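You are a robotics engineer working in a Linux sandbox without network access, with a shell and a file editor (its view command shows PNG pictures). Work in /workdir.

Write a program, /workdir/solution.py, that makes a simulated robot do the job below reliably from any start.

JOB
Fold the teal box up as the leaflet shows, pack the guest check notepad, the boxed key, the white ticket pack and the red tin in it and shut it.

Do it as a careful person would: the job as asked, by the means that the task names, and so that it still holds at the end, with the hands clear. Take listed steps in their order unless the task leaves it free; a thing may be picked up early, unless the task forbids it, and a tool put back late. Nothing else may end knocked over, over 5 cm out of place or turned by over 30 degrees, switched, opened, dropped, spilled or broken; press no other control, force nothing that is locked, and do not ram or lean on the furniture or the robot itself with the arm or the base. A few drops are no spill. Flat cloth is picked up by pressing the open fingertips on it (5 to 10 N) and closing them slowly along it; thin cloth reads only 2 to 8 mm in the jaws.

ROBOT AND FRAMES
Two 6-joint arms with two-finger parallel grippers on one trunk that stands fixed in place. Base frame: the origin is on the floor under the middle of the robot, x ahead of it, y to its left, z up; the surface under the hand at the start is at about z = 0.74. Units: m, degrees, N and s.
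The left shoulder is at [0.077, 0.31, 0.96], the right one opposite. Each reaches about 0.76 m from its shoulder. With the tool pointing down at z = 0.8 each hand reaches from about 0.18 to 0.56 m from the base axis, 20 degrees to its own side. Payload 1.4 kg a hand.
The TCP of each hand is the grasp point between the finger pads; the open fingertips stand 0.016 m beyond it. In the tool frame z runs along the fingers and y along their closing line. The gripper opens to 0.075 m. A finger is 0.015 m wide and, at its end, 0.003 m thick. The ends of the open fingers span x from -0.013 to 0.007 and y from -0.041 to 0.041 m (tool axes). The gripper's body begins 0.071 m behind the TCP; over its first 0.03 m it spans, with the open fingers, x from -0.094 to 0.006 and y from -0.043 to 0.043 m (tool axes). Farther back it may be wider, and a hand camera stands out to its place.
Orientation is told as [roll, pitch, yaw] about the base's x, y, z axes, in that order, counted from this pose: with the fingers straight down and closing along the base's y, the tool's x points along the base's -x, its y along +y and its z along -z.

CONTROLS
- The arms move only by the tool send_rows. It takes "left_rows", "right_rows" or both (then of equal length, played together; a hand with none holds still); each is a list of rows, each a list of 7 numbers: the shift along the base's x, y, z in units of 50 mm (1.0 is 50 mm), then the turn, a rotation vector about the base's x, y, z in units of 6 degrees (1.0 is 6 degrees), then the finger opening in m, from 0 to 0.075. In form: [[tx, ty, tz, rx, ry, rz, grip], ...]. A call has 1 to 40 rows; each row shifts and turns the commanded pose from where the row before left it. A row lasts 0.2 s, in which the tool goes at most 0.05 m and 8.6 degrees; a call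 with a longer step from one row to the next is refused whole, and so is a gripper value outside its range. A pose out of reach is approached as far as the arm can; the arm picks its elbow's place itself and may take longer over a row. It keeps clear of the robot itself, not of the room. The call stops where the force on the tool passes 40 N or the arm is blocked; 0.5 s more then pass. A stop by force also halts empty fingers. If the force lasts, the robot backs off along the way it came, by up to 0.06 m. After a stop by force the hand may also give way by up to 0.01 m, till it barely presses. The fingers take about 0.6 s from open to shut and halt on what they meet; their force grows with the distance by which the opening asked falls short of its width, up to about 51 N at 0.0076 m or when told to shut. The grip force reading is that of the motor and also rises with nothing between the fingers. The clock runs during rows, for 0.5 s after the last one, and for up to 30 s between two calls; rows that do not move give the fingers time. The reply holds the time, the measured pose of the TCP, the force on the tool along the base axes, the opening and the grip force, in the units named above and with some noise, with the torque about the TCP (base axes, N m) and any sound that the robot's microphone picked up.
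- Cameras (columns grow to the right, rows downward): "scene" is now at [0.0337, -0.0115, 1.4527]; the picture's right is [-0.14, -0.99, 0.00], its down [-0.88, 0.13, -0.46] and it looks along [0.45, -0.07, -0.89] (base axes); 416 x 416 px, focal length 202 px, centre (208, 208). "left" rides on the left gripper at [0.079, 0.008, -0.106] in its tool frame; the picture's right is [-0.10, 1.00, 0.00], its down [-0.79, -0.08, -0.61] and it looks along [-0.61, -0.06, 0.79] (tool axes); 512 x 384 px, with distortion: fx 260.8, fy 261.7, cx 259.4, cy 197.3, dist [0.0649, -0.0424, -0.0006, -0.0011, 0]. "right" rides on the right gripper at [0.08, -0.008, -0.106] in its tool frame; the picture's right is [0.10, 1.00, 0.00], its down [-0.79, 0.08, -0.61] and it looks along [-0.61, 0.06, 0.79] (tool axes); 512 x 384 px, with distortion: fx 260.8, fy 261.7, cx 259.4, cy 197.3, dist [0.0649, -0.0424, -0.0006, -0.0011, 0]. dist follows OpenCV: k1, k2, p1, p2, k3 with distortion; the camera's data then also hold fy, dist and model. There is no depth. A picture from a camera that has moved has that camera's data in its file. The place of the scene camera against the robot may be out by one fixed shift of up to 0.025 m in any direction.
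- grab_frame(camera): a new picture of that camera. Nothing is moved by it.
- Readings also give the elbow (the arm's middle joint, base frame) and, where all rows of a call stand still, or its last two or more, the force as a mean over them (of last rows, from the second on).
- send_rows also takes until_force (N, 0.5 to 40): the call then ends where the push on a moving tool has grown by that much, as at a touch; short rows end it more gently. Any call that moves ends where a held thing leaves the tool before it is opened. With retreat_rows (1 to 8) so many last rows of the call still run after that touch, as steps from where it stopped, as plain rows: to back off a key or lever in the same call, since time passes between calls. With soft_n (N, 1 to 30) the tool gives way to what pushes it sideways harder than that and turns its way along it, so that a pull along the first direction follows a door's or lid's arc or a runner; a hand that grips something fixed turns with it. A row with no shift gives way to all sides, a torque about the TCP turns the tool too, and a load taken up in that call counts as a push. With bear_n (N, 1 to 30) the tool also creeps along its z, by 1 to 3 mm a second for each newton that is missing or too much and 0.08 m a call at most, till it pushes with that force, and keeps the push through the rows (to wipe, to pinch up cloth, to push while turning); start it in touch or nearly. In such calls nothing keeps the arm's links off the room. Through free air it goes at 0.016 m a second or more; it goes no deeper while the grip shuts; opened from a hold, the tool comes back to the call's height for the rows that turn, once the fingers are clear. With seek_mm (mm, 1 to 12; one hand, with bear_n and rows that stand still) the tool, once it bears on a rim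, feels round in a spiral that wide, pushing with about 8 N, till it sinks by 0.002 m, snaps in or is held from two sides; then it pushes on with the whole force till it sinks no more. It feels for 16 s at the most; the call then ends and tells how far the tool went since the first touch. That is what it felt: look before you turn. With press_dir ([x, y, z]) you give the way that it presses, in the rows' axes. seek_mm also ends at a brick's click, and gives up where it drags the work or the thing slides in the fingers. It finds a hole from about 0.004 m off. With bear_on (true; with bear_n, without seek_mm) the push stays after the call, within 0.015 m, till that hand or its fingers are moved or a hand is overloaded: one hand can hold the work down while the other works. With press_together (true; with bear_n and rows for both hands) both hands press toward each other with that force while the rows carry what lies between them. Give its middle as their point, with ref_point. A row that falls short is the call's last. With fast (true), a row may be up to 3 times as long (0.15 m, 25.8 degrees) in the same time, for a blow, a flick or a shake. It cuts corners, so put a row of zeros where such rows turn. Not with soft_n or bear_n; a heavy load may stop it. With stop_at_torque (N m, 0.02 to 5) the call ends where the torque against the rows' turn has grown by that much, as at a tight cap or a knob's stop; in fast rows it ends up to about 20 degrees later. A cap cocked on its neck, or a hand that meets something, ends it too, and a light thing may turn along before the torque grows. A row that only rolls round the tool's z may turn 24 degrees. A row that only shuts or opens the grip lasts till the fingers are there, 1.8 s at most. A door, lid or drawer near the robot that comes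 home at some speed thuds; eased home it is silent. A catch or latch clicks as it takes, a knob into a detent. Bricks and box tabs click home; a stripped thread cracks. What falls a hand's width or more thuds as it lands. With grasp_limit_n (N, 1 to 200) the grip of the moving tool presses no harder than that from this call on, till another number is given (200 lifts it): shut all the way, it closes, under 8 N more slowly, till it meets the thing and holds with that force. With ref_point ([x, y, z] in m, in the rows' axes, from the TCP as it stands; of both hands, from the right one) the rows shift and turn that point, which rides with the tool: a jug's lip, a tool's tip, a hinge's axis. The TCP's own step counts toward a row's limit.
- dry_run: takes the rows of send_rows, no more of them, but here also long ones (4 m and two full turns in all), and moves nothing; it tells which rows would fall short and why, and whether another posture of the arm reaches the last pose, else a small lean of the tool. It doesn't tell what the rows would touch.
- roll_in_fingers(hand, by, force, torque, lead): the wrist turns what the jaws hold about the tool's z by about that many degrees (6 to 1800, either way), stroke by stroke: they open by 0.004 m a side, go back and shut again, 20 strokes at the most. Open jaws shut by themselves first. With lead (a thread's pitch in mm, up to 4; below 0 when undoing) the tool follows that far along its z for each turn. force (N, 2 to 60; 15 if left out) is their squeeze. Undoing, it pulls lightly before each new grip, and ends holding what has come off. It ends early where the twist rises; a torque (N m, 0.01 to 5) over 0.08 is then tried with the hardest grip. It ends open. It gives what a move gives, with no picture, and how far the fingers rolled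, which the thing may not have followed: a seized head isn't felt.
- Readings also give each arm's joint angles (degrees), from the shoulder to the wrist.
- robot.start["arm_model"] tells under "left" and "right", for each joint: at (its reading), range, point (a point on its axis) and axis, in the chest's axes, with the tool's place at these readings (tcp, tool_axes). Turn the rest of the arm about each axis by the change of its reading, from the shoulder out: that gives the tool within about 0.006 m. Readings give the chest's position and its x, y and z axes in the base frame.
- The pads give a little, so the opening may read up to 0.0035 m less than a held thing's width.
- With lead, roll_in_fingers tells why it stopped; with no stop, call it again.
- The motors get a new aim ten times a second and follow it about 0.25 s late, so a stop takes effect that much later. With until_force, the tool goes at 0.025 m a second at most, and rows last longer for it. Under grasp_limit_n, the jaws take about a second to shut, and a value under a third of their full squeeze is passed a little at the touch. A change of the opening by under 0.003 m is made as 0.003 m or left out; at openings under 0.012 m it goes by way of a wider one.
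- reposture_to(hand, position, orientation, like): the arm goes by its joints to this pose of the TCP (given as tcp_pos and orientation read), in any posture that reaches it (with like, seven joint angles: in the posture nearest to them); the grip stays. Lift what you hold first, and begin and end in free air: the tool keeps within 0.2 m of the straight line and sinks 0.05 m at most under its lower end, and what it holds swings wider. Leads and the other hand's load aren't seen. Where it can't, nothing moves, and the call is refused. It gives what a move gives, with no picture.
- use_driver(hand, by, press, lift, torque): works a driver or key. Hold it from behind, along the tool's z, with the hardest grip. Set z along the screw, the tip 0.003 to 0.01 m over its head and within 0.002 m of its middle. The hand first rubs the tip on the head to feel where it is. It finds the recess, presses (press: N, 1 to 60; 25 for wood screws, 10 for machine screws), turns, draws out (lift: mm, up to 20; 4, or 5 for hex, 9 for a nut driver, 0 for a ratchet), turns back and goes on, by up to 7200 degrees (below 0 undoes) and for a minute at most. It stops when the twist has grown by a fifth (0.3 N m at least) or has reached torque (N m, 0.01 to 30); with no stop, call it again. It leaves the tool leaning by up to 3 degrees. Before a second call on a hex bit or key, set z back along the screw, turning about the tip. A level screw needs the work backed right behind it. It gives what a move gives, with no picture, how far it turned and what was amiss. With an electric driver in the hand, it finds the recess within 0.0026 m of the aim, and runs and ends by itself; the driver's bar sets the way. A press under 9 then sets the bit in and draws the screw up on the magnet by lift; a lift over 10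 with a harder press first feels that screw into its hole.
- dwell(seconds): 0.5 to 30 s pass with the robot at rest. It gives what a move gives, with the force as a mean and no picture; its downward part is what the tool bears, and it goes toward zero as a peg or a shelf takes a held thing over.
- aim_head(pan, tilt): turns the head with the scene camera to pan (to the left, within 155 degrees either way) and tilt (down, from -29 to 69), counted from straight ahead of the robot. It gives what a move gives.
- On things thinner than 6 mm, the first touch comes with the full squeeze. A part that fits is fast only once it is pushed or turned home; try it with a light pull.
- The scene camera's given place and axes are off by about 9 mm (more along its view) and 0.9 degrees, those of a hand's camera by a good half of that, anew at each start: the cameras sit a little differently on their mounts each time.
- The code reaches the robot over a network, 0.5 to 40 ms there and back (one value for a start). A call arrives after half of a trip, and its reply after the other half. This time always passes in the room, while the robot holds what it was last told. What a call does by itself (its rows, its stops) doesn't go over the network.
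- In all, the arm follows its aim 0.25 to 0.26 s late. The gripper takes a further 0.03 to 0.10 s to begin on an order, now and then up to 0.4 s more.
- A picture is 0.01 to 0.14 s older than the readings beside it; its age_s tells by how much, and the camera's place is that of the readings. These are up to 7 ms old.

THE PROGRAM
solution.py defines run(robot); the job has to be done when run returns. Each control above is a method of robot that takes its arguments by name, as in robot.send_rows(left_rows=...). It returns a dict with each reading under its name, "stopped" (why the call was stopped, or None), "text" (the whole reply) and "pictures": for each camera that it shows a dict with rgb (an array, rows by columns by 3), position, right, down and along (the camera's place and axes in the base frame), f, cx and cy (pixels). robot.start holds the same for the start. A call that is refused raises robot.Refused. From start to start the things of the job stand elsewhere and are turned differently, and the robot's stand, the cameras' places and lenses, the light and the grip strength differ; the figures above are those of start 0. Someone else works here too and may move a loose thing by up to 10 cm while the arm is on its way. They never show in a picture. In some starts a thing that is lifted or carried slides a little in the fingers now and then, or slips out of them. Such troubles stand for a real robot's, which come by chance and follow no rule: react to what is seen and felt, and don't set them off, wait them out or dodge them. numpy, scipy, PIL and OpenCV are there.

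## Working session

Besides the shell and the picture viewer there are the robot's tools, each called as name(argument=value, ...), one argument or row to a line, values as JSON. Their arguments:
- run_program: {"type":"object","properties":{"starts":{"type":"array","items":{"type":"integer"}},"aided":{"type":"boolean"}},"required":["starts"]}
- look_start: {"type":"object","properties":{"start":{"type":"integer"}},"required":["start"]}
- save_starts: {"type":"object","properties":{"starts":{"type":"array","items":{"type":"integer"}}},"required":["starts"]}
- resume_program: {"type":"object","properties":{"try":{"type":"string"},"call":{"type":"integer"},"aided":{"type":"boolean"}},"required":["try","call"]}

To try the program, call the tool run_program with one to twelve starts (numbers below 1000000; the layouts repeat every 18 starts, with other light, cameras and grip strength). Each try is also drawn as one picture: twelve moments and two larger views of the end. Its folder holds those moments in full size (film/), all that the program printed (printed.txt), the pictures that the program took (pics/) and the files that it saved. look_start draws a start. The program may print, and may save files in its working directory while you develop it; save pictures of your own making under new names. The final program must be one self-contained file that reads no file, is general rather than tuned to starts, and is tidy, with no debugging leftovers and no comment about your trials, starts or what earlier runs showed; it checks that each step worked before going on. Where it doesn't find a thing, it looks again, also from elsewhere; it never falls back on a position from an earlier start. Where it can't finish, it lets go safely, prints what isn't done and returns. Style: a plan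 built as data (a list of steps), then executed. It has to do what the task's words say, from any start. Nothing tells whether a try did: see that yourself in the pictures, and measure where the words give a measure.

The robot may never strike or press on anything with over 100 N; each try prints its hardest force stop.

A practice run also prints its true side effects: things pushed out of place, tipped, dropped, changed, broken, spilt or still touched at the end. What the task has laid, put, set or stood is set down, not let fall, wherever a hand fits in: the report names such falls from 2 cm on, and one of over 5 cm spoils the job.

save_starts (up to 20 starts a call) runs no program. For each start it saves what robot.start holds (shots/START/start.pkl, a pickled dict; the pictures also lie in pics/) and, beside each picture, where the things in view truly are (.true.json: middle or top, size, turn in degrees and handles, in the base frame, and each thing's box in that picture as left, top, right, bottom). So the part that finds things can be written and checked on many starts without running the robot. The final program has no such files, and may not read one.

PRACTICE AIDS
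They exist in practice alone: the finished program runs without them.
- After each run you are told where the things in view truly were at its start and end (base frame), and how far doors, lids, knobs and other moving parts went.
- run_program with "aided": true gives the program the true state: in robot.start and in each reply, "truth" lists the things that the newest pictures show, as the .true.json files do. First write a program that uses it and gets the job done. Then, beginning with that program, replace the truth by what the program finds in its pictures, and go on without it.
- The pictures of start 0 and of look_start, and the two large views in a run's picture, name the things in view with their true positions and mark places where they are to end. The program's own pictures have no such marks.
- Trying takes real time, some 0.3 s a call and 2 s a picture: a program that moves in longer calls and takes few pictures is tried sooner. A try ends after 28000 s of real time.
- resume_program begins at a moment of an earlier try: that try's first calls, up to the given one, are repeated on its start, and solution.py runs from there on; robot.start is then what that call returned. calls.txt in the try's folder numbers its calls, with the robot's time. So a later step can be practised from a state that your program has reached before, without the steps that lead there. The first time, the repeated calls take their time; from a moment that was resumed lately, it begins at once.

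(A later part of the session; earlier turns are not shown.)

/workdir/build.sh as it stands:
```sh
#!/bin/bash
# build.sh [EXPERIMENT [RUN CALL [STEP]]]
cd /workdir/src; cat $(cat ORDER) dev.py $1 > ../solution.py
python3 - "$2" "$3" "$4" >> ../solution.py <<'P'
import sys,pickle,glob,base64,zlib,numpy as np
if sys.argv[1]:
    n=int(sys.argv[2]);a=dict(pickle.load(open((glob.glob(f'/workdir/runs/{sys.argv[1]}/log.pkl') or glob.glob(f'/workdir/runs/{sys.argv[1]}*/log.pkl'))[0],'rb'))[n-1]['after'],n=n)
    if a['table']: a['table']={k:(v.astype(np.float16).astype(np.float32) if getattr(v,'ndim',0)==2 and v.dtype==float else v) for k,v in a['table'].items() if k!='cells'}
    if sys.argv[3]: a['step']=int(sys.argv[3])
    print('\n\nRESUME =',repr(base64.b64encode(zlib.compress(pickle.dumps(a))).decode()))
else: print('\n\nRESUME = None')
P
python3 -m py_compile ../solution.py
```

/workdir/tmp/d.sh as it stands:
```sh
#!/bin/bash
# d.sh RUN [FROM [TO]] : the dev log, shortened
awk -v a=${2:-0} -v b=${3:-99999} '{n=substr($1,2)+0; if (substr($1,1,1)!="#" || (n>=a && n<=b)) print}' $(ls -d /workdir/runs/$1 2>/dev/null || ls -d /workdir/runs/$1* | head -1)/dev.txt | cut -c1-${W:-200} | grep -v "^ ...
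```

View /workdir/tmp/a.png

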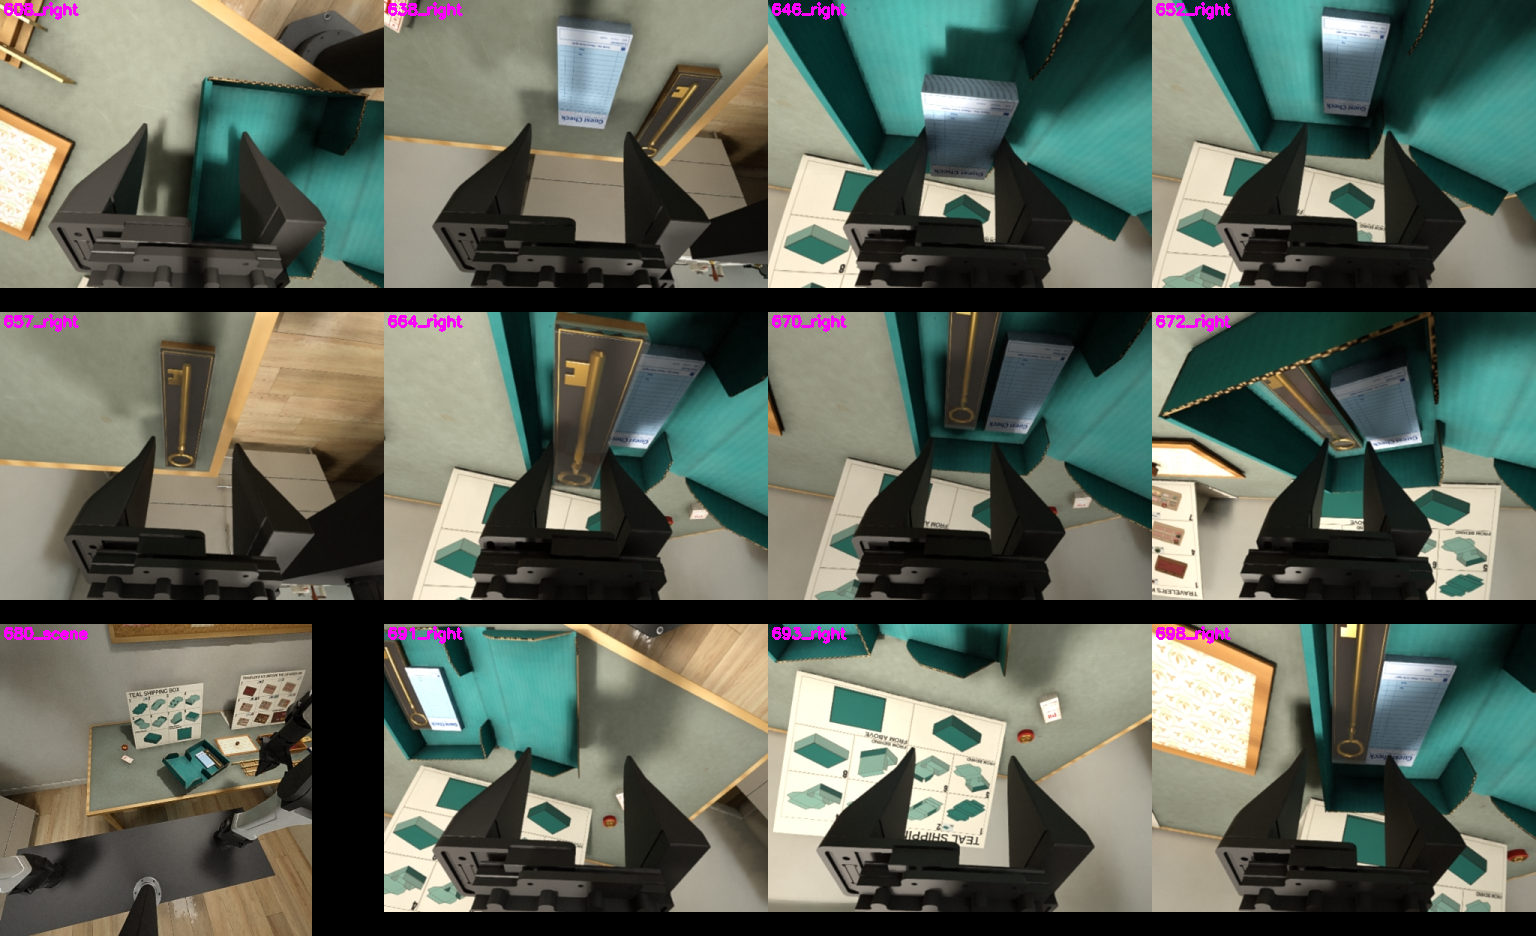

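```bash
cd /workdir && cp solution.py old/final_093.py && ./build.sh "" && cat src/dev.py | head -120; cat src/box.py | head -40; grep -n "def find_thing" -A45 src/*.py
```

```text
import pickle, time, traceback, sys, copy, base64
LOG, TRUE, STATE = [], {}, dict(step=0, shift=np.eye(4), grip={})
OUT = open('dev.txt', 'w')
np.set_printoptions(precision=3, suppress=True, linewidth=200)
TN = {'front': 'front wall', 'top': 'wall top', 'inner': 'inner wall', 'back': 'back wall', 'lid': 'lid', 'flap': 'lid flap'}
for _n, _w in (('-', 'left'), ('+', 'right')):
    TN.update({'side' + _n: _w + ' side', 'wing' + _n: _w + ' lid wing', 'front ear' + _n: _w + ' front ear', 'back ear' + _n: _w + ' back ear'})
_call = Rig.call
LOOKING = True
JOB = None


def say(*a):
    print(f'#{len(LOG)}', *a, file=OUT, flush=True)


def snapshot():
    job = JOB
    if LOG and job:
        rig = job.rig
        LOG[-1]['after'] = dict(bases=dict(rig.bases), offsets=dict(rig.offsets), mounts=dict(rig.mounts), aim=copy.deepcopy(rig.aim), grip={**rig.grip, **STATE['grip']}, true=dict(TRUE),
                                box=job.box and (job.box.T, dict(job.box.angles)), doubts=job.doubts, mats=job.mats, things=dict(job.things), brought=set(job.brought),
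                                table=rig.table and dict(vars(rig.table)), head=rig.head, step=STATE['step'], shift=STATE['shift'])


def restore(job, a):
    rig = job.rig
    rig.offsets, rig.mounts, rig.aim, rig.grip, rig.head = a['offsets'], a['mounts'], dict(a['aim']), dict(a['grip']), a['head']
    rig.bases = a.get('bases', rig.bases)
    job.box, job.doubts, job.mats, job.things = a['box'] and Box(*a['box']), a['doubts'], a['mats'], dict(a['things'])
    job.brought = set(a.get('brought', [n for n in job.things if n not in job.loose_things()]))
    if a['table']:
        rig.table = Table.__new__(Table)
        vars(rig.table).update(a['table'])
        rig.table.cells = grid(frame(None, Table.CORNER), *(np.arange(n) * Table.CELL for n in Table.SHAPE))
    TRUE.update(a['true'])
    STATE.update(step=a['step'], shift=a['shift'])


def _logged(self, control, **kw):
    snapshot()
    try:
        r = _call(self, control, **kw)
    except Failed as e:
        say('  !! refused', str(e)[:250])
        raise
    for h in HANDS:
        if h + '_rows' in kw and control == 'send_rows':
            STATE['grip'][h] = kw[h + '_rows'][-1][6]
    rec = {k: v for k, v in r.items() if k not in ('pictures', 'truth', 'arm_model')}
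    if control == 'grab_frame':
        for t in r.get('truth') or []:
            TRUE[t['name']] = t
        rec.update(pictures={kw['camera']: r['pictures'][kw['camera']]}, true=dict(TRUE))
    f, stack = sys._getframe(1), []
    while f and len(stack) < 8:
        stack.append(f.f_code.co_name)
        f = f.f_back
    rec.update(control=control, args=kw, bases=dict(self.bases), offsets=dict(self.offsets), mounts=dict(self.mounts), stack=stack)
    LOG.append(rec)
    if control == 'send_rows' and (r['stopped'] or 'out of reach' in r['text']):
        say('  ! stop', [s for s in stack if s not in ('send', 'move', 'right')][:3], (r['stopped'] or '')[:110], [l[:150] for l in r['text'].split('\n') if 'reach' in l or 'meet' in l])
    if r.get('heard'):
        say('  heard', r['heard'])
    return r


Rig.call = _logged


def true_box():
    b = TRUE.get('teal box')
    return b and Box(frame(rot(EZ, b['yaw']), [*b['centre'][:2], TABLE]), {n: TRUE.get('teal box ' + t, {}).get('now', 0.0) for n, t in TN.items()})


def true_thing(name):
    t = TRUE.get(name)
    return t and frame(rot(EZ, t['yaw'] + 90 * (t['size'][1] > t['size'][0])), [*t['centre'][:2], t['centre'][2] - THICK / 2])


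def where(T):
    return f'({T[0, 3]:.3f},{T[1, 3]:.3f},{yaw_of(T):.0f})'


def told(job, way):
    how = way.how.how if isinstance(way.how, Way) else way.how[0] if isinstance(way.how, tuple) else way.how
    text = f'{how.name} along {how.along:.3f} slant {how.slant} flip {how.flip}' if isinstance(how, Stance) else how if np.isscalar(how) else ''
    return f'{way.hand} {text} cost {way.cost:.1f} room {min(way.room, 99):.0f}'


def note(kind, job, *a):
    if kind == 'observe':
        cameras, fits, best = a
        box, t, text = fits[best][0], true_box(), ''
        if t:
            e = untwist(inv(STATE['shift'] @ t.T) @ box.T) * [1000, 1000, 1000, 57.3, 57.3, 57.3]
            text = f'err {e[[0, 1, 5]].round().astype(int)} '
        loose = set().union(*job.doubts)
        text += ' '.join(f'{n}:{job.box.angles[n]:.0f}>{box.angles[n]:.0f}' + (f'/{t.angles[n]:.0f}' if t else '') for n in box.angles
                         if n in loose or abs((t or box).angles[n] - job.box.angles[n]) > 7)
        say('  see', *cameras, where(box.T), 'shares', [round(float(s), 2) for _, s in fits], [round(evidence(job.views, b)) for b, _ in fits] if len(fits) > 1 else '', text)
    elif kind == 'choose':
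        say(' choose', a[0], a[1] and f'{told(job, a[1])} merit {job.merit(a[1])[0]:.1f}')
    elif kind == 'slide':
        say(' slide', told(job, a[0]), where(job.box.T), '->', where(a[1]))
    elif kind == 'arrange':
        now, worths, gains, places = a
        if not len(places):
            return say(' arrange: no places')
        say(' arrange', sys._getframe(2).f_code.co_name, where(job.box.T), f'worth {now[0]:.1f} best {worths.max():.1f}', where(places[gains.argmax()]), f'gain {gains.max():.1f}')
    elif kind == 'spot':
        name, view, finds = a
        t = true_thing(name)
        say('  spot', name, view.camera, *(f'{where(T)} {s:.2f}' for T, s in finds), '' if t is None or STATE['shift'] is None else f'true {where(STATE["shift"] @ t)} z {t[2, 3]:.3f}')
    elif kind == 'carry':
        say(' carry', a[0], told(job, a[2]), f'merit {a[1]:.1f}', where(job.things[a[0]]), '->', where(a[3]))
    elif kind == 'nudge':
        say(' nudge', a[0], where(job.box.T))


# The box, in its own frame: origin under the middle of the floor panel, y toward the lid, z up.
CARD = 0.002
HX, HY, WALL = 0.101, 0.0745, 0.055
EAR_Y, EAR_END = 0.0722, 0.1313
LID_Y, LID_END, LID_X = 0.1297, 0.2716, 0.0973
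TOP_Y, INNER_Y, INNER_END = -0.1296, -0.134, -0.1873
WING_X, FLAP_END = 0.1455, 0.3195


def _panels():
    """name: (parent, point on the crease, axis of the crease, outline as it lies flat)."""
    def strip(x0, y0, x1, y1):
        return [(-x0, y0), (x0, y0), (x1, y1), (-x1, y1)]
    P = {'floor': (None, (0, 0), EZ, strip(HX, -HY, HX, HY)),
         'front': ('floor', (0, -HY), -EX, strip(HX, -HY, HX, TOP_Y)),
         'top': ('front', (0, TOP_Y), -EX, strip(.099, TOP_Y, .099, INNER_Y)),
         'inner': ('top', (0, INNER_Y), -EX, strip(.0985, INNER_Y, .0955, INNER_END)),
         'back': ('floor', (0, HY), EX, strip(HX, HY, HX, LID_Y)),
         'lid': ('back', (0, LID_Y), EX, strip(LID_X, LID_Y, LID_X, LID_END)),
         'flap': ('lid', (0, LID_END), EX, strip(.094, LID_END, .081, FLAP_END))}
    wing = [(LID_X, .1335), (.1135, .1405), (.126, .1535), (.137, .170), (WING_X, .189), (WING_X, .2487), (LID_X, .2675)]
    ear = [(.1035, EAR_Y), (.1545, EAR_Y), (.1545, .113), (.144, EAR_END), (.1035, EAR_END)]
    for s, n in ((-1, '-'), (1, '+')):
        P['side' + n] = ('floor', (s * HX, 0), -s * EY, [(s * HX, -EAR_Y), (s * .156, -EAR_Y), (s * .156, EAR_Y), (s * HX, EAR_Y)])
        P['wing' + n] = ('lid', (s * LID_X, 0), -s * EY, [(s * x, y) for x, y in wing])
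        for t, e in ((-1, 'front ear'), (1, 'back ear')):
            P[e + n] = ('side' + n, (0, t * EAR_Y), t * EX, [(s * x, t * y) for x, y in ear])
    return {name: (parent, np.array([*point, CARD / 2]), axis, np.array(outline))
            for name, (parent, point, axis, outline) in P.items()}


PANELS = _panels()
NAMES = list(PANELS)
SIDES = ('side-', 'side+')


def carried_by(name):
    """The creases between a panel and the floor."""
src/plan.py:10:def find_things(job):
src/plan.py-11-    """Finds the things, and maps the table again without them."""
src/plan.py-12-    rig = job.rig
src/plan.py-13-    for name in SLOTS:
src/plan.py-14-        locate(job, name)
src/plan.py-15-    rig.park(*HANDS)
src/plan.py-16-    rig.aim_head(*HEAD_POSES[0])
src/plan.py-17-    rig.table = Table(rig.look('scene'), job.mats['scene'], job.box, job.things)
src/plan.py-18-
src/plan.py-19-
src/plan.py-20-def let_go(job):
src/plan.py-21-    """Opens the hands where they are, draws them back from the work and parks them."""
src/plan.py-22-    rig = job.rig
src/plan.py-23-    for hand in ('right', 'left'):
src/plan.py-24-        if rig.pose(hand)[2, 3] < TABLE + .17:
src/plan.py-25-            rig.move({hand: [rig.pose(hand)]}, grip={hand: min(rig.gap(hand) + .02, OPEN)}, rest=2)
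src/plan.py-26-            back = rig.pose(hand) @ frame(None, -.03 * EZ)
src/plan.py-27-            rig.move({hand: [back, shifted(back, .04 * EZ)]}, step=.02)
src/plan.py-28-        try:
src/plan.py-29-            rig.park(hand)
src/plan.py-30-        except Failed:
src/plan.py-31-            rig.call('reposture_to', hand=hand, position=rig.park_pose(hand)[:3, 3].tolist(), orientation=[0, 0, 30 * SIDE[hand]])
src/plan.py-32-            rig.aim[hand] = rig.read_pose(hand)
src/plan.py-33-
src/plan.py-34-
src/plan.py-35-PLAN = [('find the box', survey, ()),
src/plan.py-36-        ('find the things', find_things, ()),
src/plan.py-37-        ('fold up one side', fold_side, (1,)),
src/plan.py-38-        ('turn the box so that its lid is on the left', turn_lid_left, ()),
src/plan.py-39-        ('fold up the other side', fold_side, (2,)),
src/plan.py-40-        ('loosen the inner wall', loosen_inner_wall, ()),
src/plan.py-41-        ('turn in the ears', fold_ears, ()),
src/plan.py-42-        ('fold up the front wall and roll the inner wall over the ears', fold_front, ()),
src/plan.py-43-        ('fold up the first wing', fold_panel, ('wing-',)),
src/plan.py-44-        ('fold up the second wing', fold_panel, ('wing+',)),
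src/plan.py-45-        ('fold up the flap', fold_panel, ('flap',)),
src/plan.py-46-        ('fold up the back wall', fold_back, ()),
src/plan.py-47-        ('lay the box ready', lay_ready, ()),
src/plan.py-48-        *((f'pack the {name}', pack, (name,)) for name in SLOTS),
src/plan.py-49-        ('shut the lid', shut, ())]
src/plan.py-50-ATTEMPTS = 4
src/plan.py-51-
src/plan.py-52-
src/plan.py-53-def carry_out(job, step, arguments):
src/plan.py-54-    """Does a step. After a failure the hands let go, the box is looked at anew and the step is tried again."""
src/plan.py-55-    for attempt in range(ATTEMPTS):
--
src/table.py:104:def find_thing(view, mat, box, name, middle, span, doubt):
src/table.py-105-    rough = match_thing(view, mat, box, name, middle, span, .003, range(0, 180, 6), doubt)
src/table.py-106-    fine = [match_thing(view, mat, box, name, T[:3, 3], .018, .0015, yaw_of(T) + np.arange(-8, 9, 2), doubt)[0]
src/table.py-107-            for T, score in rough if score > rough[0][1] - .7]
src/table.py-108-    return max(((T, score - .7 * (1 - stands_out(view, mat, name, T))) for T, score in fine), key=lambda find: find[1])
src/table.py-109-
src/table.py-110-
src/table.py-111-class Table:
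src/table.py-112-    """The table top as one picture from above shows it: its edges, and what stands on it and has to be kept clear of.
src/table.py-113-    That is all that is neither mat nor part of the job: low at the front of the table, tall at its back."""
src/table.py-114-    CELL, CORNER, SHAPE = .005, np.array([0, -.95, TABLE]), (200, 310)
src/table.py-115-
src/table.py-116-    def __init__(self, view, mat, box, things):
src/table.py-117-        self.cells = grid(frame(None, self.CORNER), *(np.arange(n) * self.CELL for n in self.SHAPE))
src/table.py-118-        uv = view.project(self.cells)
src/table.py-119-        colours = sample(view.smooth, uv)
src/table.py-120-        tone = tones(colours, mat)
src/table.py-121-        even = np.linalg.norm([ndimage.gaussian_gradient_magnitude(tone[..., k], .7) / most for k, most in enumerate((.05, .025, .025))], axis=0) < 1
src/table.py-122-        plain, shiny = (ndimage.binary_opening(even & mask & (sample(view.free, uv) > 0), np.ones((3, 3))) for mask in
src/table.py-123-                        (unlike(tone, LOOKS['mat']) < 1, (unlike(tone * (0, 1, 1), LOOKS['mat']) < 1) | (colours.max(-1) > 245)))
src/table.py-124-        blank = self.distance([box.corners(n) for n in NAMES])
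src/table.py-125-        ours = (blank < .015) | (self.distance([footprint(name, T) for name, T in things.items()]) < .025)
src/table.py-126-        reached = ndimage.binary_propagation(plain & (blank < .03), mask=plain | (ours & (blank > .015)))
src/table.py-127-        self.bare = ndimage.binary_propagation(plain & reached, mask=shiny)
src/table.py-128-        self.front = np.percentile(self.cells[self.bare, 0], .3) - .015
src/table.py-129-        self.left = np.percentile(self.cells[self.bare, 1], 99.7) + .015
src/table.py-130-        taken = ndimage.binary_opening(~ndimage.binary_dilation(self.bare) & ~ours & (self.inset(self.cells) > .025), np.ones((5, 5)))
src/table.py-131-        tall = taken & (self.cells[..., 0] > self.front + .33)
src/table.py-132-        self.clutter = ndimage.binary_opening(taken, np.ones((18, 18)))
src/table.py-133-        self.low, self.tall = ((ndimage.distance_transform_edt(~mask) - 1) * self.CELL for mask in (taken, tall))
src/table.py-134-
src/table.py-135-    def distance(self, outlines):
src/table.py-136-        mask = np.ones(self.SHAPE, np.uint8)
src/table.py-137-        for outline in outlines:
src/table.py-138-            cv2.fillConvexPoly(mask, np.round((outline - self.CORNER)[:, 1::-1] / self.CELL).astype(np.int32), 0)
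src/table.py-139-        return ndimage.distance_transform_edt(mask) * self.CELL + mask.all()
src/table.py-140-
src/table.py-141-    def read(self, field, points):
src/table.py-142-        i, j = np.moveaxis(np.clip((points - self.CORNER)[..., :2] / self.CELL + .5, 0, np.subtract(self.SHAPE, 1)).astype(int), -1, 0)
src/table.py-143-        return field[i, j]
src/table.py-144-
src/table.py-145-    def inset(self, points):
src/table.py-146-        """How far points lie inside the near and the left edge."""
src/table.py-147-        return np.minimum(points[..., 0] - self.front, self.left - points[..., 1])
src/table.py-148-
src/table.py-149-    def clearance(self, points):
```

run_program(
  starts=[1046,1053],
)

```text
start 1046: the program ran to its end; ended at 1344 s after 727 calls; force stops 0; side effects: none; picture: runs/094_start1046/film.png
truly, at the start (base frame, m): teal box middle [0.429, -0.271, 0.741], turned 21.0 degrees; guest check notepad middle [0.491, 0.124, 0.748], turned 7.0 degrees; teal box inside top [0.428, -0.27, 0.742], turned 21.0 degrees; boxed key middle [0.373, 0.098, 0.749], turned 131.0 degrees; white ticket pack middle [0.574, 0.023, 0.748], turned 139.0 degrees; red tin middle [0.671, 0.031, 0.748], turned -118.0 degrees; teal box left lid wing middle [0.246, -0.121, 0.741], turned to -0.0 degrees (shut 90.0, open 0.0); teal box left back ear middle [0.273, -0.221, 0.741], turned to 0.0 degrees (shut 90.0, open 0.0); teal box lid middle [0.358, -0.083, 0.741], turned to -0.0 degrees (shut 90.0, open 0.0); teal box back wall middle [0.393, -0.175, 0.741], turned to -0.0 degrees (shut 90.0, open 0.0); teal box lid flap middle [0.325, 0.006, 0.741], turned to -0.0 degrees (shut 90.0, open 0.0); teal box left side middle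 [0.308, -0.316, 0.741], turned to -0.0 degrees (shut 90.0, open 0.0); teal box right lid wing middle [0.468, -0.038, 0.741], turned to 0.0 degrees (shut 90.0, open 0.0); teal box right back ear middle [0.513, -0.131, 0.741], turned to 0.0 degrees (shut 90.0, open 0.0); teal box left front ear middle [0.344, -0.411, 0.741], turned to -0.0 degrees (shut 90.0, open 0.0); teal box right side middle [0.549, -0.226, 0.741], turned to 0.0 degrees (shut 90.0, open 0.0)
truly, at the end (base frame, m): red tin middle [0.413, -0.302, 0.766], turned 46.0 degrees; teal box left lid wing middle [0.334, -0.373, 0.774], turned to 94.8 degrees (shut 90.0, open 0.0); teal box left side middle [0.329, -0.377, 0.769], turned to 89.3 degrees (shut 90.0, open 0.0); teal box lid middle [0.418, -0.329, 0.796], turned to 92.5 degrees (shut 90.0, open 0.0); teal box wall top middle [0.452, -0.399, 0.796], turned to 87.2 degrees (shut 90.0, open 0.0); teal box inner wall middle [0.451, -0.397, 0.769], turned to 92.0 degrees (shut 90.0, open 0.0); teal box front wall middle [0.453, -0.401, 0.769], turned to 89.5 degrees (shut 90.0, open 0.0); teal box back wall middle [0.388, -0.266, 0.769], turned to 87.9 degrees (shut 90.0, open 0.0); short divider middle [0.366, -0.675, 0.755], turned -90.0 degrees; short divider middle [0.4, -0.675, 0.755], turned -90.0 degrees; divider rest middle [0.4, -0.675, 0.746], turned -90.0 degrees; long divider middle [0.434, -0.675, 0.755], turned -90.0 degrees; teal box right side middle [0.512, -0.29, 0.769], turned to 89.3 degrees (shut 90.0, open 0.0)
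truly, parts that move: teal box left lid wing turns from 90 (shut) to 0 (open) degrees: -0 at the start, -0 to 159.6 on the way, 94.8 at the end; teal box left back ear turns from 90 (shut) to 0 (open) degrees: 0 at the start, -9.7 to 152.5 on the way, 90 at the end; teal box lid turns from 90 (shut) to 0 (open) degrees: -0 at the start, -1.5 to 92.5 on the way, 92.5 at the end; teal box back wall turns from 90 (shut) to 0 (open) degrees: -0 at the start, -0.7 to 90.4 on the way, 87.9 at the end; teal box lid flap turns from 90 (shut) to 0 (open) degrees: -0 at the start, -0 to 105.2 on the way, 87.4 at the end; teal box left side turns from 90 (shut) to 0 (open) degrees: -0 at the start, -0 to 142.6 on the way, 89.3 at the end; teal box right lid wing turns from 90 (shut) to 0 (open) degrees: 0 at the start, 0 to 160.6 on the way, 96 at the end; teal box right back ear turns from 90 (shut) to 0 (open) degrees: 0 at the start, -7.7 to 149.1 on the way, 87.2 at the end
done 727

start 1053: the program ran to its end; ended at 1279 s after 745 calls; force stops 0; side effects: none; picture: runs/094_start1053/film.png
truly, at the start (base frame, m): teal box middle [0.486, -0.332, 0.741], turned 38.0 degrees; guest check notepad middle [0.552, 0.13, 0.748], turned -171.0 degrees; teal box inside top [0.485, -0.331, 0.742], turned 38.0 degrees; boxed key middle [0.4, 0.094, 0.748], turned 91.0 degrees; white ticket pack middle [0.681, 0.037, 0.748], turned -118.0 degrees; red tin middle [0.519, 0.012, 0.748], turned -148.0 degrees; teal box lid middle [0.363, -0.174, 0.741], turned to 0.0 degrees (shut 90.0, open 0.0); teal box left lid wing middle [0.267, -0.244, 0.741], turned to 0.0 degrees (shut 90.0, open 0.0); teal box back wall middle [0.423, -0.252, 0.741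], turned to -0.0 degrees (shut 90.0, open 0.0); teal box left back ear middle [0.322, -0.331, 0.741], turned to 0.0 degrees (shut 90.0, open 0.0); teal box lid flap middle [0.305, -0.099, 0.741], turned to 0.0 degrees (shut 90.0, open 0.0); teal box right lid wing middle [0.454, -0.098, 0.741], turned to 0.0 degrees (shut 90.0, open 0.0); teal box left side middle [0.384, -0.411, 0.741], turned to 0.0 degrees (shut 90.0, open 0.0); teal box right back ear middle [0.525, -0.173, 0.741], turned to 0.0 degrees (shut 90.0, open 0.0); teal box right side middle [0.587, -0.253, 0.741], turned to -0.0 degrees (shut 90.0, open 0.0); teal box front wall middle [0.549, -0.413, 0.741], turned to -0.0 degrees (shut 90.0, open 0.0)
truly, at the end (base frame, m): teal box middle [0.463, -0.32, 0.741], turned 14.0 degrees; guest check notepad middle [0.461, -0.285, 0.75], turned -76.0 degrees; teal box inside top [0.462, -0.319, 0.742], turned 14.0 degrees; boxed key middle [0.468, -0.344, 0.75], turned 14.0 degrees; white ticket pack middle [0.471, -0.341, 0.766], turned -76.0 degrees; red tin middle [0.459, -0.286, 0.766], turned -5.0 degrees; teal box left lid wing middle [0.37, -0.342, 0.775], turned to 96.1 degrees (shut 90.0, open 0.0); teal box left side middle [0.364, -0.345, 0.769], turned to 89.2 degrees (shut 90.0, open 0.0); teal box wall top middle [0.48, -0.391, 0.796], turned to 86.6 degrees (shut 90.0, open 0.0); teal box lid middle [0.461, -0.315, 0.797], turned to 91.6 degrees (shut 90.0, open 0.0); teal box lid flap middle [0.479, -0.385, 0.774], turned to 88.2 degrees (shut 90.0, open 0.0); teal box inner wall middle [0.48, -0.388, 0.769], turned to 92.7 degrees (shut 90.0, open 0.0); teal box front wall middle [0.481, -0.393, 0.769], turned to 89.5 degrees (shut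 90.0, open 0.0); teal box back wall middle [0.444, -0.247, 0.769], turned to 87.8 degrees (shut 90.0, open 0.0); short divider middle [0.416, -0.675, 0.755], turned -90.0 degrees; short divider middle [0.45, -0.675, 0.755], turned -90.0 degrees
truly, parts that move: teal box lid turns from 90 (shut) to 0 (open) degrees: 0 at the start, -1.8 to 91.6 on the way, 91.6 at the end; teal box left lid wing turns from 90 (shut) to 0 (open) degrees: 0 at the start, 0 to 161.6 on the way, 96.1 at the end; teal box back wall turns from 90 (shut) to 0 (open) degrees: -0 at the start, -0.9 to 90.4 on the way, 87.8 at the end; teal box left back ear turns from 90 (shut) to 0 (open) degrees: 0 at the start, -27 to 152.4 on the way, 88.6 at the end; teal box lid flap turns from 90 (shut) to 0 (open) degrees: 0 at the start, 0 to 111.6 on the way, 88.2 at the end; teal box right lid wing turns from 90 (shut) to 0 (open) degrees: 0 at the start, 0 to 160.6 on the way, 95.5 at the end; teal box left side turns from 90 (shut) to 0 (open) degrees: 0 at the start, 0 to 148.7 on the way, 89.2 at the end; teal box right back ear turns from 90 (shut) to 0 (open) degrees: 0 at the start, -12 to 152.3 on the way, 89.5 at the end
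done 745
```

```bash
cd /workdir && cat src/rig.py src/cam.py; sed -n 1,103p src/table.py; cat tmp/lib.py; cat runs/093_start1046/pics/670_right.json; W=150 tmp/d.sh 094_start1046 | tail -42
```

```text
class Failed(Exception):
    """A step that did not come off."""


class Rig:
    """The two arms and the cameras. Its poses are real ones: the motors' readings put right by the calibration."""

    def __init__(self, robot):
        self.robot = robot
        self.reply = robot.start
        self.table, self.head, self.clicks = None, None, 0
        self.forget_calibration()
        self.aim = {h: self.read_pose(h) for h in HANDS}
        self.grip = {h: float(np.clip(self.gap(h), 0, OPEN)) for h in HANDS}

    def forget_calibration(self):
        self.offsets = {h: np.zeros(6) for h in HANDS}
        self.bases = {h: np.eye(4) for h in HANDS}
        self.mounts = {camera: np.eye(4) for camera in (*HANDS, 'scene')}

    def call(self, control, **arguments):
        try:
            self.reply = {**self.reply, 'stopped': None, 'heard': '', **getattr(self.robot, control)(**arguments)}
        except self.robot.Refused as refusal:
            raise Failed(f'{control} was refused: {refusal}') from None
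        self.clicks += str(self.reply['heard']).count('click')
        return self.reply

    def gap(self, hand):
        return self.reply[hand + '_finger_gap']

    def force(self, hand):
        return np.array(self.reply[hand + '_contact_force'])

    def torque(self, hand):
        return np.array(self.reply[hand + '_wrist_torque'])

    def read_pose(self, hand):
        R = Rot.from_euler('xyz', self.reply[hand + '_orientation'], degrees=True).as_matrix()
        return frame(R @ DOWN, self.reply[hand + '_tcp_pos'])

    def to_real(self, hand, T):
        q = inverse(hand, T)
        return self.bases[hand] @ forward(hand, q + sag(q) + self.offsets[hand])

    def motor_angles(self, hand, poses, reach=np.inf):
        q = inverse(hand, inv(self.bases[hand]) @ poses, reach) - self.offsets[hand]
        return q - sag(q)

    def to_motor(self, hand, T):
        """The pose to ask the motors for, held within their range."""
        return forward(hand, np.clip(self.motor_angles(hand, T, REACH), *(Q_RANGE + (1, -1)).T))

    def pose(self, hand):
        return self.to_real(hand, self.read_pose(hand))

    def target(self, hand):
        return self.to_real(hand, self.aim[hand])

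    def joints(self, hand):
        return inverse(hand, self.pose(hand))

    def room(self, hand, poses, spare=0.0):
        """By how many degrees poses keep within the arm's range, or by how many millimetres off what stands on the table."""
        room = joint_room(hand, self.motor_angles(hand, poses), spare)
        if self.table is None:
            return room
        return np.minimum(room, 1000 * self.table.clearance(apply_all(poses, HAND_OUTLINE)).min(-1))

    def rows_to(self, stations, step, turn):
        """Cuts the way from the hands' aims through the stations into pieces of one row each."""
        last, rows = {h: self.aim[h] for h in stations[0]}, []
        for station in stations:
            length = max(max(np.linalg.norm(T[:3, 3] - last[h][:3, 3]) / step, np.linalg.norm(turn_between(last[h], T)) / turn)
                         for h, (T, _) in station.items())
            pieces = max(int(np.ceil(length - 1e-6)), 1)
            rows += [{h: (blend(last[h], T, (k + 1) / pieces), gap) for h, (T, gap) in station.items()} for k in range(pieces)]
            last = {h: T for h, (T, _) in station.items()}
        return rows

    def send(self, rows, options):
        """Plays rows. Gives how many of them were begun."""
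        arguments = {}
        for h in rows[0]:
            poses = [self.aim[h]] + [row[h][0] for row in rows]
            arguments[h + '_rows'] = [np.r_[(B - A)[:3, 3] / .05, turn_between(A, B) / 6, row[h][1]].tolist()
                                      for A, B, row in zip(poses, poses[1:], rows)]
        reply = self.call('send_rows', **arguments, **options)
        short = [h for h in rows[0] if f'{h} hand out of reach' in reply['text']]
        cause = reply['stopped'] or (reply['text'].partition('out of reach')[2] if short else '')
        done = min(int(re.search(r'row (\d+)|$', cause)[1] or len(rows)), len(rows))
        for h, (T, gap) in rows[done - 1].items():
            self.aim[h], self.grip[h] = T, gap
        if reply['stopped']:
            self.aim = {h: self.read_pose(h) for h in HANDS}
        for h in rows[0] if reply['stopped'] else short:
            self.take_up(h, self.read_pose(h))
        self.reply['stopped'] = reply['stopped']
        return done

    def take_up(self, hand, T):
        """Rows only tell changes, and after a stop it is not known what they start from: this sets the hand's aim outright."""
        self.aim[hand] = T
        with contextlib.suppress(Failed):
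            self.call('reposture_to', hand=hand, position=T[:3, 3].tolist(), like=self.reply[hand + '_joint angles'],
                      orientation=Rot.from_matrix(T[:3, :3] @ DOWN).as_euler('xyz', degrees=True).tolist())

    def move(self, paths, grip=None, step=0.04, turn=7.0, rest=0, **options):
        """Takes the hands through lists of poses, in step with each other. Tells whether they got to the end.

        A hand's grip is one opening, or one for each of its poses."""
        hands, count = {*paths, *(grip or {})}, max(map(len, paths.values()), default=1)
        ways = {h: [self.to_motor(h, T) for T in paths.get(h, ())] or [self.aim[h]] for h in HANDS}
        gaps = {h: np.broadcast_to({**self.grip, **(grip or {})}[h], count) for h in HANDS}
        stations = [{h: (ways[h][min(i, len(ways[h]) - 1)], float(gaps[h][i])) for h in HANDS} for i in range(count)]
        rows = self.rows_to(stations + stations[-1:] * rest, step, turn)
        while rows:
            done = self.send([{h: row[h] for h in hands} for row in rows[:40]], options)
            stopped = self.reply['stopped']
            if stopped and 'left the tool' not in stopped:
                return False
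            if stopped:
                hands, done = HANDS, min(done, len(rows) - 1)
            rows = rows[done:] and self.rows_to(rows[done:], step, turn)
        return True

    def make_up(self, hand, T):
        """Makes up for what the soft arm has stayed short of a pose, along the table."""
        for _ in range(2):
            miss = (T - self.pose(hand))[:3, 3] * (1, 1, 0)
            if np.linalg.norm(miss) > .002:
                self.move({hand: [shifted(self.target(hand), np.clip(.8 * miss, -.012, .012))]}, rest=1)

    def route(self, hand, T, height):
        """A way through free air: ease off whatever the hand presses on, straight up to a height, over by the joints, straight down."""
        pressing = np.linalg.norm((self.target(hand) - self.pose(hand))[:3, 3]) > .015
        start = self.pose(hand) if pressing else self.target(hand)
        height = min(height, max(start[2, 3], T[2, 3])) if np.linalg.norm((T - start)[:2, 3]) < .04 else height
        up, down = ([shifted(end, EZ * rise) for rise in np.linspace(0, most, int(np.ceil(most / .045)) + 1)]
                    for end in (start, T) for most in [max(height - end[2, 3], 0)])
        a, b = (np.clip(inverse(hand, way[-1], REACH), *Q_RANGE.T) for way in (up, down))
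        count = int(max(np.abs(b - a).max() / 7, np.linalg.norm(down[-1][:3, 3] - up[-1][:3, 3]) / .035)) + 1
        s = np.linspace(0, 1, count + 1)[1:, None]

        def over(reach_first):
            share = s + reach_first * s * (1 - s) * (-1, 1, 1, 1, -1, -1)
            return [shifted(P, EZ * max(height - P[2, 3], 0)) for q in a + (b - a) * share for P in [forward(hand, q)]]

        best = max(map(over, (0, 1, -1)), key=lambda way: self.room(hand, np.array(way[:-1])).min(initial=20) if count > 1 else 0)
        return [start] * 3 * int(pressing) + up[1:] + best[:-1] + down[::-1]

    def travel(self, targets, height=TABLE + .13, **options):
        if not self.move({h: self.route(h, T, height) for h, T in targets.items()}, step=.048, turn=8.4, **options):
            raise Failed(f"an arm was stopped on its way: {self.reply['stopped']}")
        if any(np.linalg.norm((T - self.pose(h))[:3, 3]) > .04 for h, T in targets.items()):
            raise Failed('an arm did not get where it was sent')

    def park_pose(self, hand):
        return frame(rot(EZ, 30 * SIDE[hand]) @ DOWN, [.24, .45 * SIDE[hand], 1.0])

    def park(self, *hands):
        away = [h for h in hands if np.linalg.norm((self.target(h) - self.park_pose(h))[:3, 3]) > .03]
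        if away:
            self.travel({h: self.park_pose(h) for h in away}, height=TABLE + .19)

    def aim_head(self, pan, tilt):
        if self.head != (pan, tilt):
            self.call('aim_head', pan=pan, tilt=tilt)
            self.head = (pan, tilt)

    def look(self, camera):
        view = View(self.call('grab_frame', camera=camera)['pictures'][camera])
        view.camera, view.told = camera, view.T
        view.tool = self.read_pose(camera) if camera in HANDS else None
        view.T = self.camera_pose(view)
        view.free &= 1 - view.covered([BEAM], 3)
        for hand in HANDS:
            parts = arm_parts(hand, self.joints(hand), self.gap(hand))
            view.free &= 1 - view.covered(parts[:FINGER_PARTS + 1] if hand == camera else parts, 4 if camera == 'scene' else 7)
        return view

    def camera_pose(self, view):
        if view.tool is None:
            return view.told @ self.mounts['scene']
        return self.to_real(view.camera, view.tool) @ inv(view.tool) @ view.told @ self.mounts[view.camera]


class View:
    """A picture with its lens, the place of its camera and the pixels that the arms leave free."""

    def __init__(self, pic):
        self.rgb = np.ascontiguousarray(pic['rgb'])
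        self.f = np.array([pic['f'], pic.get('fy') or pic['f']], float)
        self.c = np.array([pic['cx'], pic['cy']], float) - 0.5
        self.dist = np.zeros(5) if pic.get('dist') is None else np.array(pic['dist'], float)
        R = np.column_stack([pic['right'], pic['down'], pic['along']])
        self.T = frame(Rot.from_matrix(R).as_matrix(), pic['position'])
        self.free = np.zeros(self.rgb.shape[:2], np.uint8)
        self.free[2:-2, 2:-2] = 1
        self.smooth = cv2.GaussianBlur(self.rgb.astype(np.float32), (0, 0), 0.7)
        r, g, b = np.moveaxis(self.smooth, 2, 0)
        washed_out = np.interp(np.minimum(g, b), (232, 252), (1, 1.9)).astype(np.float32)
        self.teal = washed_out * (g + b - 2 * r) / (r + g + b + 20)
        self.light = np.log(g + 10)

    def pixels(self, P):
        """Pixels of points given in the camera's own axes."""
        z = np.maximum(P[..., 2], 1e-3)
        x, y = np.clip(P[..., 0] / z, -30, 30), np.clip(P[..., 1] / z, -30, 30)
        k1, k2, p1, p2, k3 = self.dist
        r2 = np.minimum(x * x + y * y, 2.0)
        g = 1 + r2 * (k1 + r2 * (k2 + r2 * k3))
        u = np.stack([x * g + 2 * p1 * x * y + p2 * (r2 + 2 * x * x), y * g + p1 * (r2 + 2 * y * y) + 2 * p2 * x * y], -1)
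        return np.where(P[..., 2:] > 1e-3, u * self.f + self.c, -1e4)

    def project(self, pts):
        return self.pixels(apply(inv(self.T), pts))

    def covered(self, parts, margin):
        """The pixels that convex bodies cover."""
        mask = np.zeros_like(self.free)
        for part in parts:
            P = apply(inv(self.T), part)
            near, far = P[P[:, 2] <= .02], P[P[:, 2] > .02]
            if len(far):
                cuts = [a + (b - a) * (.02 - a[2]) / (b[2] - a[2]) for a in near for b in far]
                hull = cv2.convexHull(self.pixels(np.vstack([far, *cuts])).astype(np.int32))
                cv2.fillConvexPoly(mask, hull, 1)
                cv2.polylines(mask, [hull], True, 1, 2 * margin)
        return mask


def sample(image, uv):
    uv = uv.astype(np.float32)
    return cv2.remap(image, uv[..., 0], uv[..., 1], cv2.INTER_LINEAR)


def grid(T, xs, ys):
    """Points of a frame's plane: rows along its x, columns along its y."""
    X, Y = np.meshgrid(xs, ys, indexing='ij')
    return apply(T, np.stack([X, Y, 0 * X], -1))


THICK = .016
NOTEPAD, KEY, TICKETS, TIN = 'guest check notepad', 'boxed key', 'white ticket pack', 'red tin'
SIZES = {NOTEPAD: (.108, .054), KEY: (.146, .038), TICKETS: (.064, .032), TIN: (.04, .04)}

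# Colours as (brightness, red, blue) against the table's mat, on a log scale: the least and the most of each.
TONE_STEP = (.15, .035, .04)
LOOKS = {NOTEPAD: [((-.5, -.24, .16), (.7, -.07, .32)), ((.3, -.2, .1), (.7, -.03, .3))],
         KEY: [((-1.2, .08, -.12), (-.25, .2, .05)), ((-1.0, .1, -.4), (-.1, .22, -.1))],
         TICKETS: [((.05, .05, .01), (.7, .17, .11)), ((-.2, .12, .01), (.4, .28, .1))],
         TIN: [((-.9, .33, -.7), (.1, .95, .02))],
         'mat': [((-1.1, -.03, -.03), (.08, .025, .03))],
         'card': [((-1.5, -1.3, -.1), (.5, -.35, .2))],
         'wood': [((0, .14, -.4), (.6, .26, -.1))],
         'grey': [((-.3, -.03, .09), (.5, .04, .16)), ((-2.5, -.05, -.05), (-1.2, .05, .15))]}

# Colours that a thing takes on in a glare, though they are not its alone.
GLARES = {NOTEPAD: [((0, -.12, .04), (.7, .08, .2))], TICKETS: [((.12, -.02, 0), (.7, .1, .16))],
          KEY: [((-1.3, .03, -.5), (0, .32, .06))], TIN: [((-.4, .17, -.7), (.5, .4, -.14))]}


def tones(rgb, mat):
    c = np.log((rgb + 8) / (mat + 8))
    return np.stack([c.mean(-1), c[..., 0] - c[..., 1], c[..., 2] - c[..., 1]], -1)


def unlike(tone, looks):
    """How far colours lie outside those of a kind of thing."""
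    return np.min([np.linalg.norm((tone - np.clip(tone, *ends)) / TONE_STEP, axis=-1) for ends in looks], 0)


def sheen(brightness, cell):
    """How much brighter than the mat the surroundings of each cell are."""
    every = int(.012 / cell)
    return cv2.resize(np.maximum(ndimage.median_filter(brightness[::every, ::every], 13), 0), brightness.shape[::-1])


def mat_colour(views, box):
    """The commonest colour round the far part of the flat box."""
    P = grid(box.T, np.arange(-.22, .22, .008), np.arange(-.25, .38, .008)).reshape(-1, 3)
    depth = np.max([depth_inside(PANELS[n][3], apply(inv(box.T), P)[:, :2]) for n in NAMES], 0)
    P = P[None, (depth < -.015) & (depth > -.06) & (P[:, 0] > box.T[0, 3] - .04)]
    colours = np.vstack([sample(v.smooth, uv)[(sample(v.free, uv) > 0) & (sample(v.teal, uv) < .15)] for v in views for uv in [v.project(P)]])
    tone = tones(colours, 0) / (.3, .04, .04)
    alike = np.linalg.norm(tone[::10, None] - tone, axis=2) < 1
    return np.median(colours[alike[alike.sum(1).argmax()]], 0)


def footprint(name, T, margin=0.0):
    length, width = np.array(SIZES[name]) / 2 + margin
    return apply(T, [(-length, -width, 0), (length, -width, 0), (length, width, 0), (-length, width, 0)])


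def match_thing(view, mat, box, name, middle, span, cell, yaws, doubt):
    """The places, at the height of the middle and within a span of it, that look most like a thing, and how much so.
    The thing's top has to show its colours, and the table or the card has to show round its outline."""
    length, width = SIZES[name]
    sight = view.T[:3, 3] - middle
    foot = sight * (1, 1, 0) * THICK / sight[2]
    reach = int((np.hypot(length, width) / 2 + np.linalg.norm(foot) + .016) / cell)
    steps = np.arange(-int(span / cell) - reach, int(span / cell) + reach + 1) * cell
    P = grid(frame(None, middle + THICK * EZ), steps, steps)
    uv = view.project(P)
    blur = .002 / cell * (view.camera in HANDS)
    tone, free = tones(ndimage.gaussian_filter(sample(view.smooth, uv), (blur, blur, 0)), mat), sample(view.free, uv)
    tone[..., 0] -= sheen(tone[..., 0] * free, cell)
    far = {kind: unlike(tone, looks) for kind, looks in LOOKS.items()}
    on_box = sample(view.covered([box.corners(n) for n in NAMES], 8), uv)
    ground = np.clip(2 - np.minimum(far['mat'], far['card'] + 2 * (on_box == 0)), 0, 1)
    votes = np.min([far[kind] for kind in LOOKS if kind != name], 0) - 1.5 * far[name]
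    votes = np.clip(np.maximum(votes, .8 * np.minimum(far['mat'], 1) - unlike(tone, GLARES[name])), -1, 1) * free
    ground = ground * free - 2 * np.maximum(votes, 0)
    P = P[reach:-reach, reach:-reach] - THICK * EZ
    near = np.arange(-reach, reach + 1) * cell

    def match(yaw):
        x, y, _ = np.moveaxis([abs(grid(inv(frame(rot(EZ, yaw), share * foot)), near, near)) for share in (0, .5, 1)], -1, 0)
        outside = np.hypot(x, y) - width / 2 if name == TIN else np.maximum(x - length / 2, y - width / 2)
        face, ring = np.clip(.5 - outside[0] / cell, 0, 1), np.clip(.5 + (.006 - abs(outside.min(0) - .008)) / cell, 0, 1)
        return sum(cv2.matchTemplate(image.astype(np.float32), (mask / mask.sum()).astype(np.float32), cv2.TM_CCORR)
                   for image, mask in ((votes, face), (ground * .7, ring)))

    scores = np.array([match(yaw) for yaw in yaws[:1 if name == TIN else None]]) - doubt(P)
    best = scores.max(0)
    tops = np.argwhere(best == ndimage.maximum_filter(best, int(.05 / cell)))
    return [(frame(rot(EZ, yaws[scores[:, i, j].argmax()]), P[i, j]), best[i, j]) for i, j in tops[np.argsort(-best[tuple(tops.T)])[:4]]]


def stands_out(view, mat, name, T):
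    """How clearly a thing is set off from what lies round it, on the side where it is least so: from 0 to 1."""
    size, contrasts = np.array([*SIZES[name], 0]) / 2, [1]
    for out in (EX, EY, -EX, -EY):
        edge = size * (out + np.outer(np.linspace(-.5, .5, 9), np.cross(EZ, out)) * (.5 if name == TIN else 1))
        facing = np.dot(apply(inv(T), view.T[:3, 3]) - size * out, out) > 0
        uv = view.project(apply(T, [edge - .007 * out + THICK * EZ, edge + .008 * out + THICK * EZ * (not facing)]))
        free = sample(view.free, uv).all(0)
        if free.sum() > 3:
            inner, outer = np.median(tones(sample(view.smooth, uv), mat)[:, free], 1)
            contrasts.append(np.linalg.norm((inner - outer) / TONE_STEP))
    return min(contrasts)


import sys,pickle,glob,os
CORE=open('/workdir/src/ORDER').read().split()
def load(*files):
    src=''.join(open('/workdir/src/'+f).read() for f in files)
    g={}; open('/tmp/_cat.py','w').write(src); exec(compile(src,'/tmp/_cat.py','exec'),g); return {k:v for k,v in g.items() if not k.startswith('__')}
def log(run):
    return pickle.load(open((glob.glob(f'/workdir/runs/{run}/log.pkl') or glob.glob(f'/workdir/runs/{run}*/log.pkl'))[0],'rb'))
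def replay(G,r,cal=None):
    """a Rig standing at a log record"""
    class R:
        start=r;Refused=KeyError
        def grab_frame(s,camera): return r
    rig=G['Rig'](R());c=cal or r
    rig.offsets=dict(c['offsets']);rig.bases=dict(c.get('bases',rig.bases));rig.mounts=dict(c['mounts'])
    return rig
def view_of(G,r,cal=None):
    return replay(G,r,cal).look(r['args']['camera'])
TN = {'front': 'front wall', 'top': 'wall top', 'inner': 'inner wall', 'back': 'back wall', 'lid': 'lid', 'flap': 'lid flap'}
for _n, _w in (('-', 'left'), ('+', 'right')):
    TN.update({'side' + _n: _w + ' side', 'wing' + _n: _w + ' lid wing', 'front ear' + _n: _w + ' front ear', 'back ear' + _n: _w + ' back ear'})
def tbox(G,r):
    T=r['true'];b=T['teal box']
    return G['Box'](G['frame'](G['rot'](G['EZ'],b['yaw']),[*b['centre'][:2],.74]),{n:T.get('teal box '+t,{}).get('now',0.) for n,t in TN.items()})
def draw(G,v,box,sc=1.0,label=''):
    import cv2,numpy as np
    im=cv2.resize(v.rgb,None,fx=sc,fy=sc,interpolation=cv2.INTER_CUBIC)
    k,P,uv,out=G['rim_in_view'](v,box)
    if len(k):
        o,f=G['rim_offsets'](v,k,uv,out,3)
        for p,a,b in zip(uv,o,f): cv2.circle(im,tuple(int(x) for x in((p+.5)*sc-.5)*4),int(4*max(sc*.7,1)),(255,255,0) if b and abs(a)<1.2 else (255,0,0),-1,shift=2)
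    cv2.putText(im,label,(3,14),0,.5,(255,0,255),2)
    return im
def sheet(ims,cols,out='/workdir/tmp/a.png'):
    import cv2,numpy as np
    H=max(i.shape[0] for i in ims);W=max(i.shape[1] for i in ims)
    ims=[cv2.copyMakeBorder(i,0,H-i.shape[0],0,W-i.shape[1],0) for i in ims]
    while len(ims)%cols: ims.append(ims[0]*0)
    cv2.imwrite(out,np.vstack([np.hstack(ims[i:i+cols]) for i in range(0,len(ims),cols)])[...,::-1])
def job_at(G,run,n):
    """Job and Rig as they stood after call n of a run"""
    r=log(run)[n-1]; a=r['after']; rig=replay(G,r,a); rig.aim=a['aim']; job=G['Job'](rig)
    vars(job).update({k:G['Box'](*v[1:]) if isinstance(v,tuple) and len(v)==3 and isinstance(v[0],str) else v for k,v in a['job'].items()})
    return job
{"position": [0.3363, -0.408, 0.9205], "right": [-0.5099, 0.8594, -0.0385], "down": [0.4884, 0.326, 0.8094], "along": [0.7081, 0.3939, -0.5861], "f": 260.8, "cx": 259.4, "cy": 197.3, "fy": 261.7, "dist": [0.0649, -0.0424, -0.0006, -0.0011, 0], "model": "radial", "age_s": 0.037}#639   spot white ticket pack right (0.360,0.094,120) 1.42 
#646   see right (0.422,-0.324,25) shares [0.55]  
#652   spot white ticket pack right (0.546,-0.356,168) 0.27 (0.417,-0.354,26) 0.91 
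#652 STEP 16 pack the red tin t=1111
#654   see (0.421,-0.327,25) shares [0.58]  
#655   spot red tin scene (0.667,0.033,-8) 1.49 
#655  choose the red tin left  cost -1.6 room 16 merit 13.6
#657   spot red tin left (0.664,0.031,-8) 1.61 
#665   spot red tin scene (0.661,0.022,-8) 1.48 
#666   see (0.422,-0.327,25) shares [0.58]  
#666  choose the red tin left  cost -2.2 room 17 merit 14.2
#668   spot red tin left (0.660,0.037,-8) 0.53 
#670   spot red tin scene (0.663,0.022,-8) 1.47 
#671   see (0.422,-0.326,25) shares [0.55]  
#671  choose the red tin left  cost -2.4 room 17 merit 14.4
#673   spot red tin left (0.658,0.036,-8) 0.64 
#681   spot red tin scene (0.544,-0.044,-8) 1.51 
#682   see (0.422,-0.327,25) shares [0.57]  
#682  carry red tin right -30 cost 6.0 room 99 merit 4.9 (0.544,-0.044,-8) -> (0.408,-0.297,145)
#684   spot red tin right (0.543,-0.042,-8) 1.46 
#692   see right (0.420,-0.328,25) shares [0.55]  
#698   spot red tin right (0.314,-0.163,-8) 0.24 (0.411,-0.300,-8) 0.70 
#698 STEP 17 shut the lid t=1261
#700   see (0.419,-0.328,25) shares [0.57]  
#700  choose the lid right front along 0.000 slant 15 flip -1 cost 3.0 room 99 merit 9.0
#703   see right (0.421,-0.332,24) shares [0.69]  
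#704    front pushed [-52 123  23 129] lean 5.1 gap 74.9 0.0 F [-2 -1  1] -0.01 
#706   see right (0.422,-0.336,25) shares [0.6, 0.16, 0.18, 0.1, 0.14] [81, -77, -26, -65, -64] back:88>91 lid:57>56
#706  choose the back wall left  cost 0.0 room 99 merit 12.0
#709    front tuck [-1.  1.] [0. 0.] [-49 120   7 125] lean 5.2 gap 55.8 0.0 F [1 1 0] 0.01 
#710    front tuck [ 0. -2.] [-1.  1.] [-54 121   2 116] lean -5.1 gap 55.8 0.0 F [0 0 0] -0.00 
#711    front tuck [-3. -0.] [-1. -1.] [-52 117  -3 104] lean -14.5 gap 49.8 0.0 F [0 1 1] -0.04 
#712    front tuck [-3. -1.] [-3. -1.] [-57 116 -14 100] lean -20.4 gap 45.9 0.0 F [0 0 2] -0.04 
#713    front tuck [-2. -2.] [-5. -2.] [-56 115 -23 100] lean -24.3 gap 36.3 0.0 F [ 0 -1  1] -0.10 
#714    front tuck [-2. -1.] [-7. -3.] [-56 113 -23  98] lean -24.3 gap 36.3 0.1 F [2 0 2] -0.08 
#715    front tuck [0. 3.] [-9. -4.] [-52  98 -21  80] lean -29.7 gap 36.3 0.8 F [ 0 -1  0] -0.05 
#716    front tuck [ 1. -1.] [-9. -2.] [-49  89 -18  72] lean -29.0 gap 35.6 1.6 F [3 1 0] 0.04 
#717    front tuck [2. 2.] [-9. -2.] [-47  75 -14  62] lean -20.9 gap 35.3 0.3 F [2 1 1] -0.03 
#718    front left [-48  73  17  83] lean 9.2 gap 65.3 0.5 F [1 1 1] 0.05 
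#720    front lowered [-45  57  19  71] lean 11.9 gap 65.3 0.0 F [0 0 1] 0.06 
#726   see right (0.422,-0.336,25) shares [0.35, 0.28, 0.32, 0.32, 0.28, 0.3, 0.6] [15, 8, 11, 12, 6, 4, 75] back:84>89 lid:60>91 flap:53>88
#727 END t=1344 None
```

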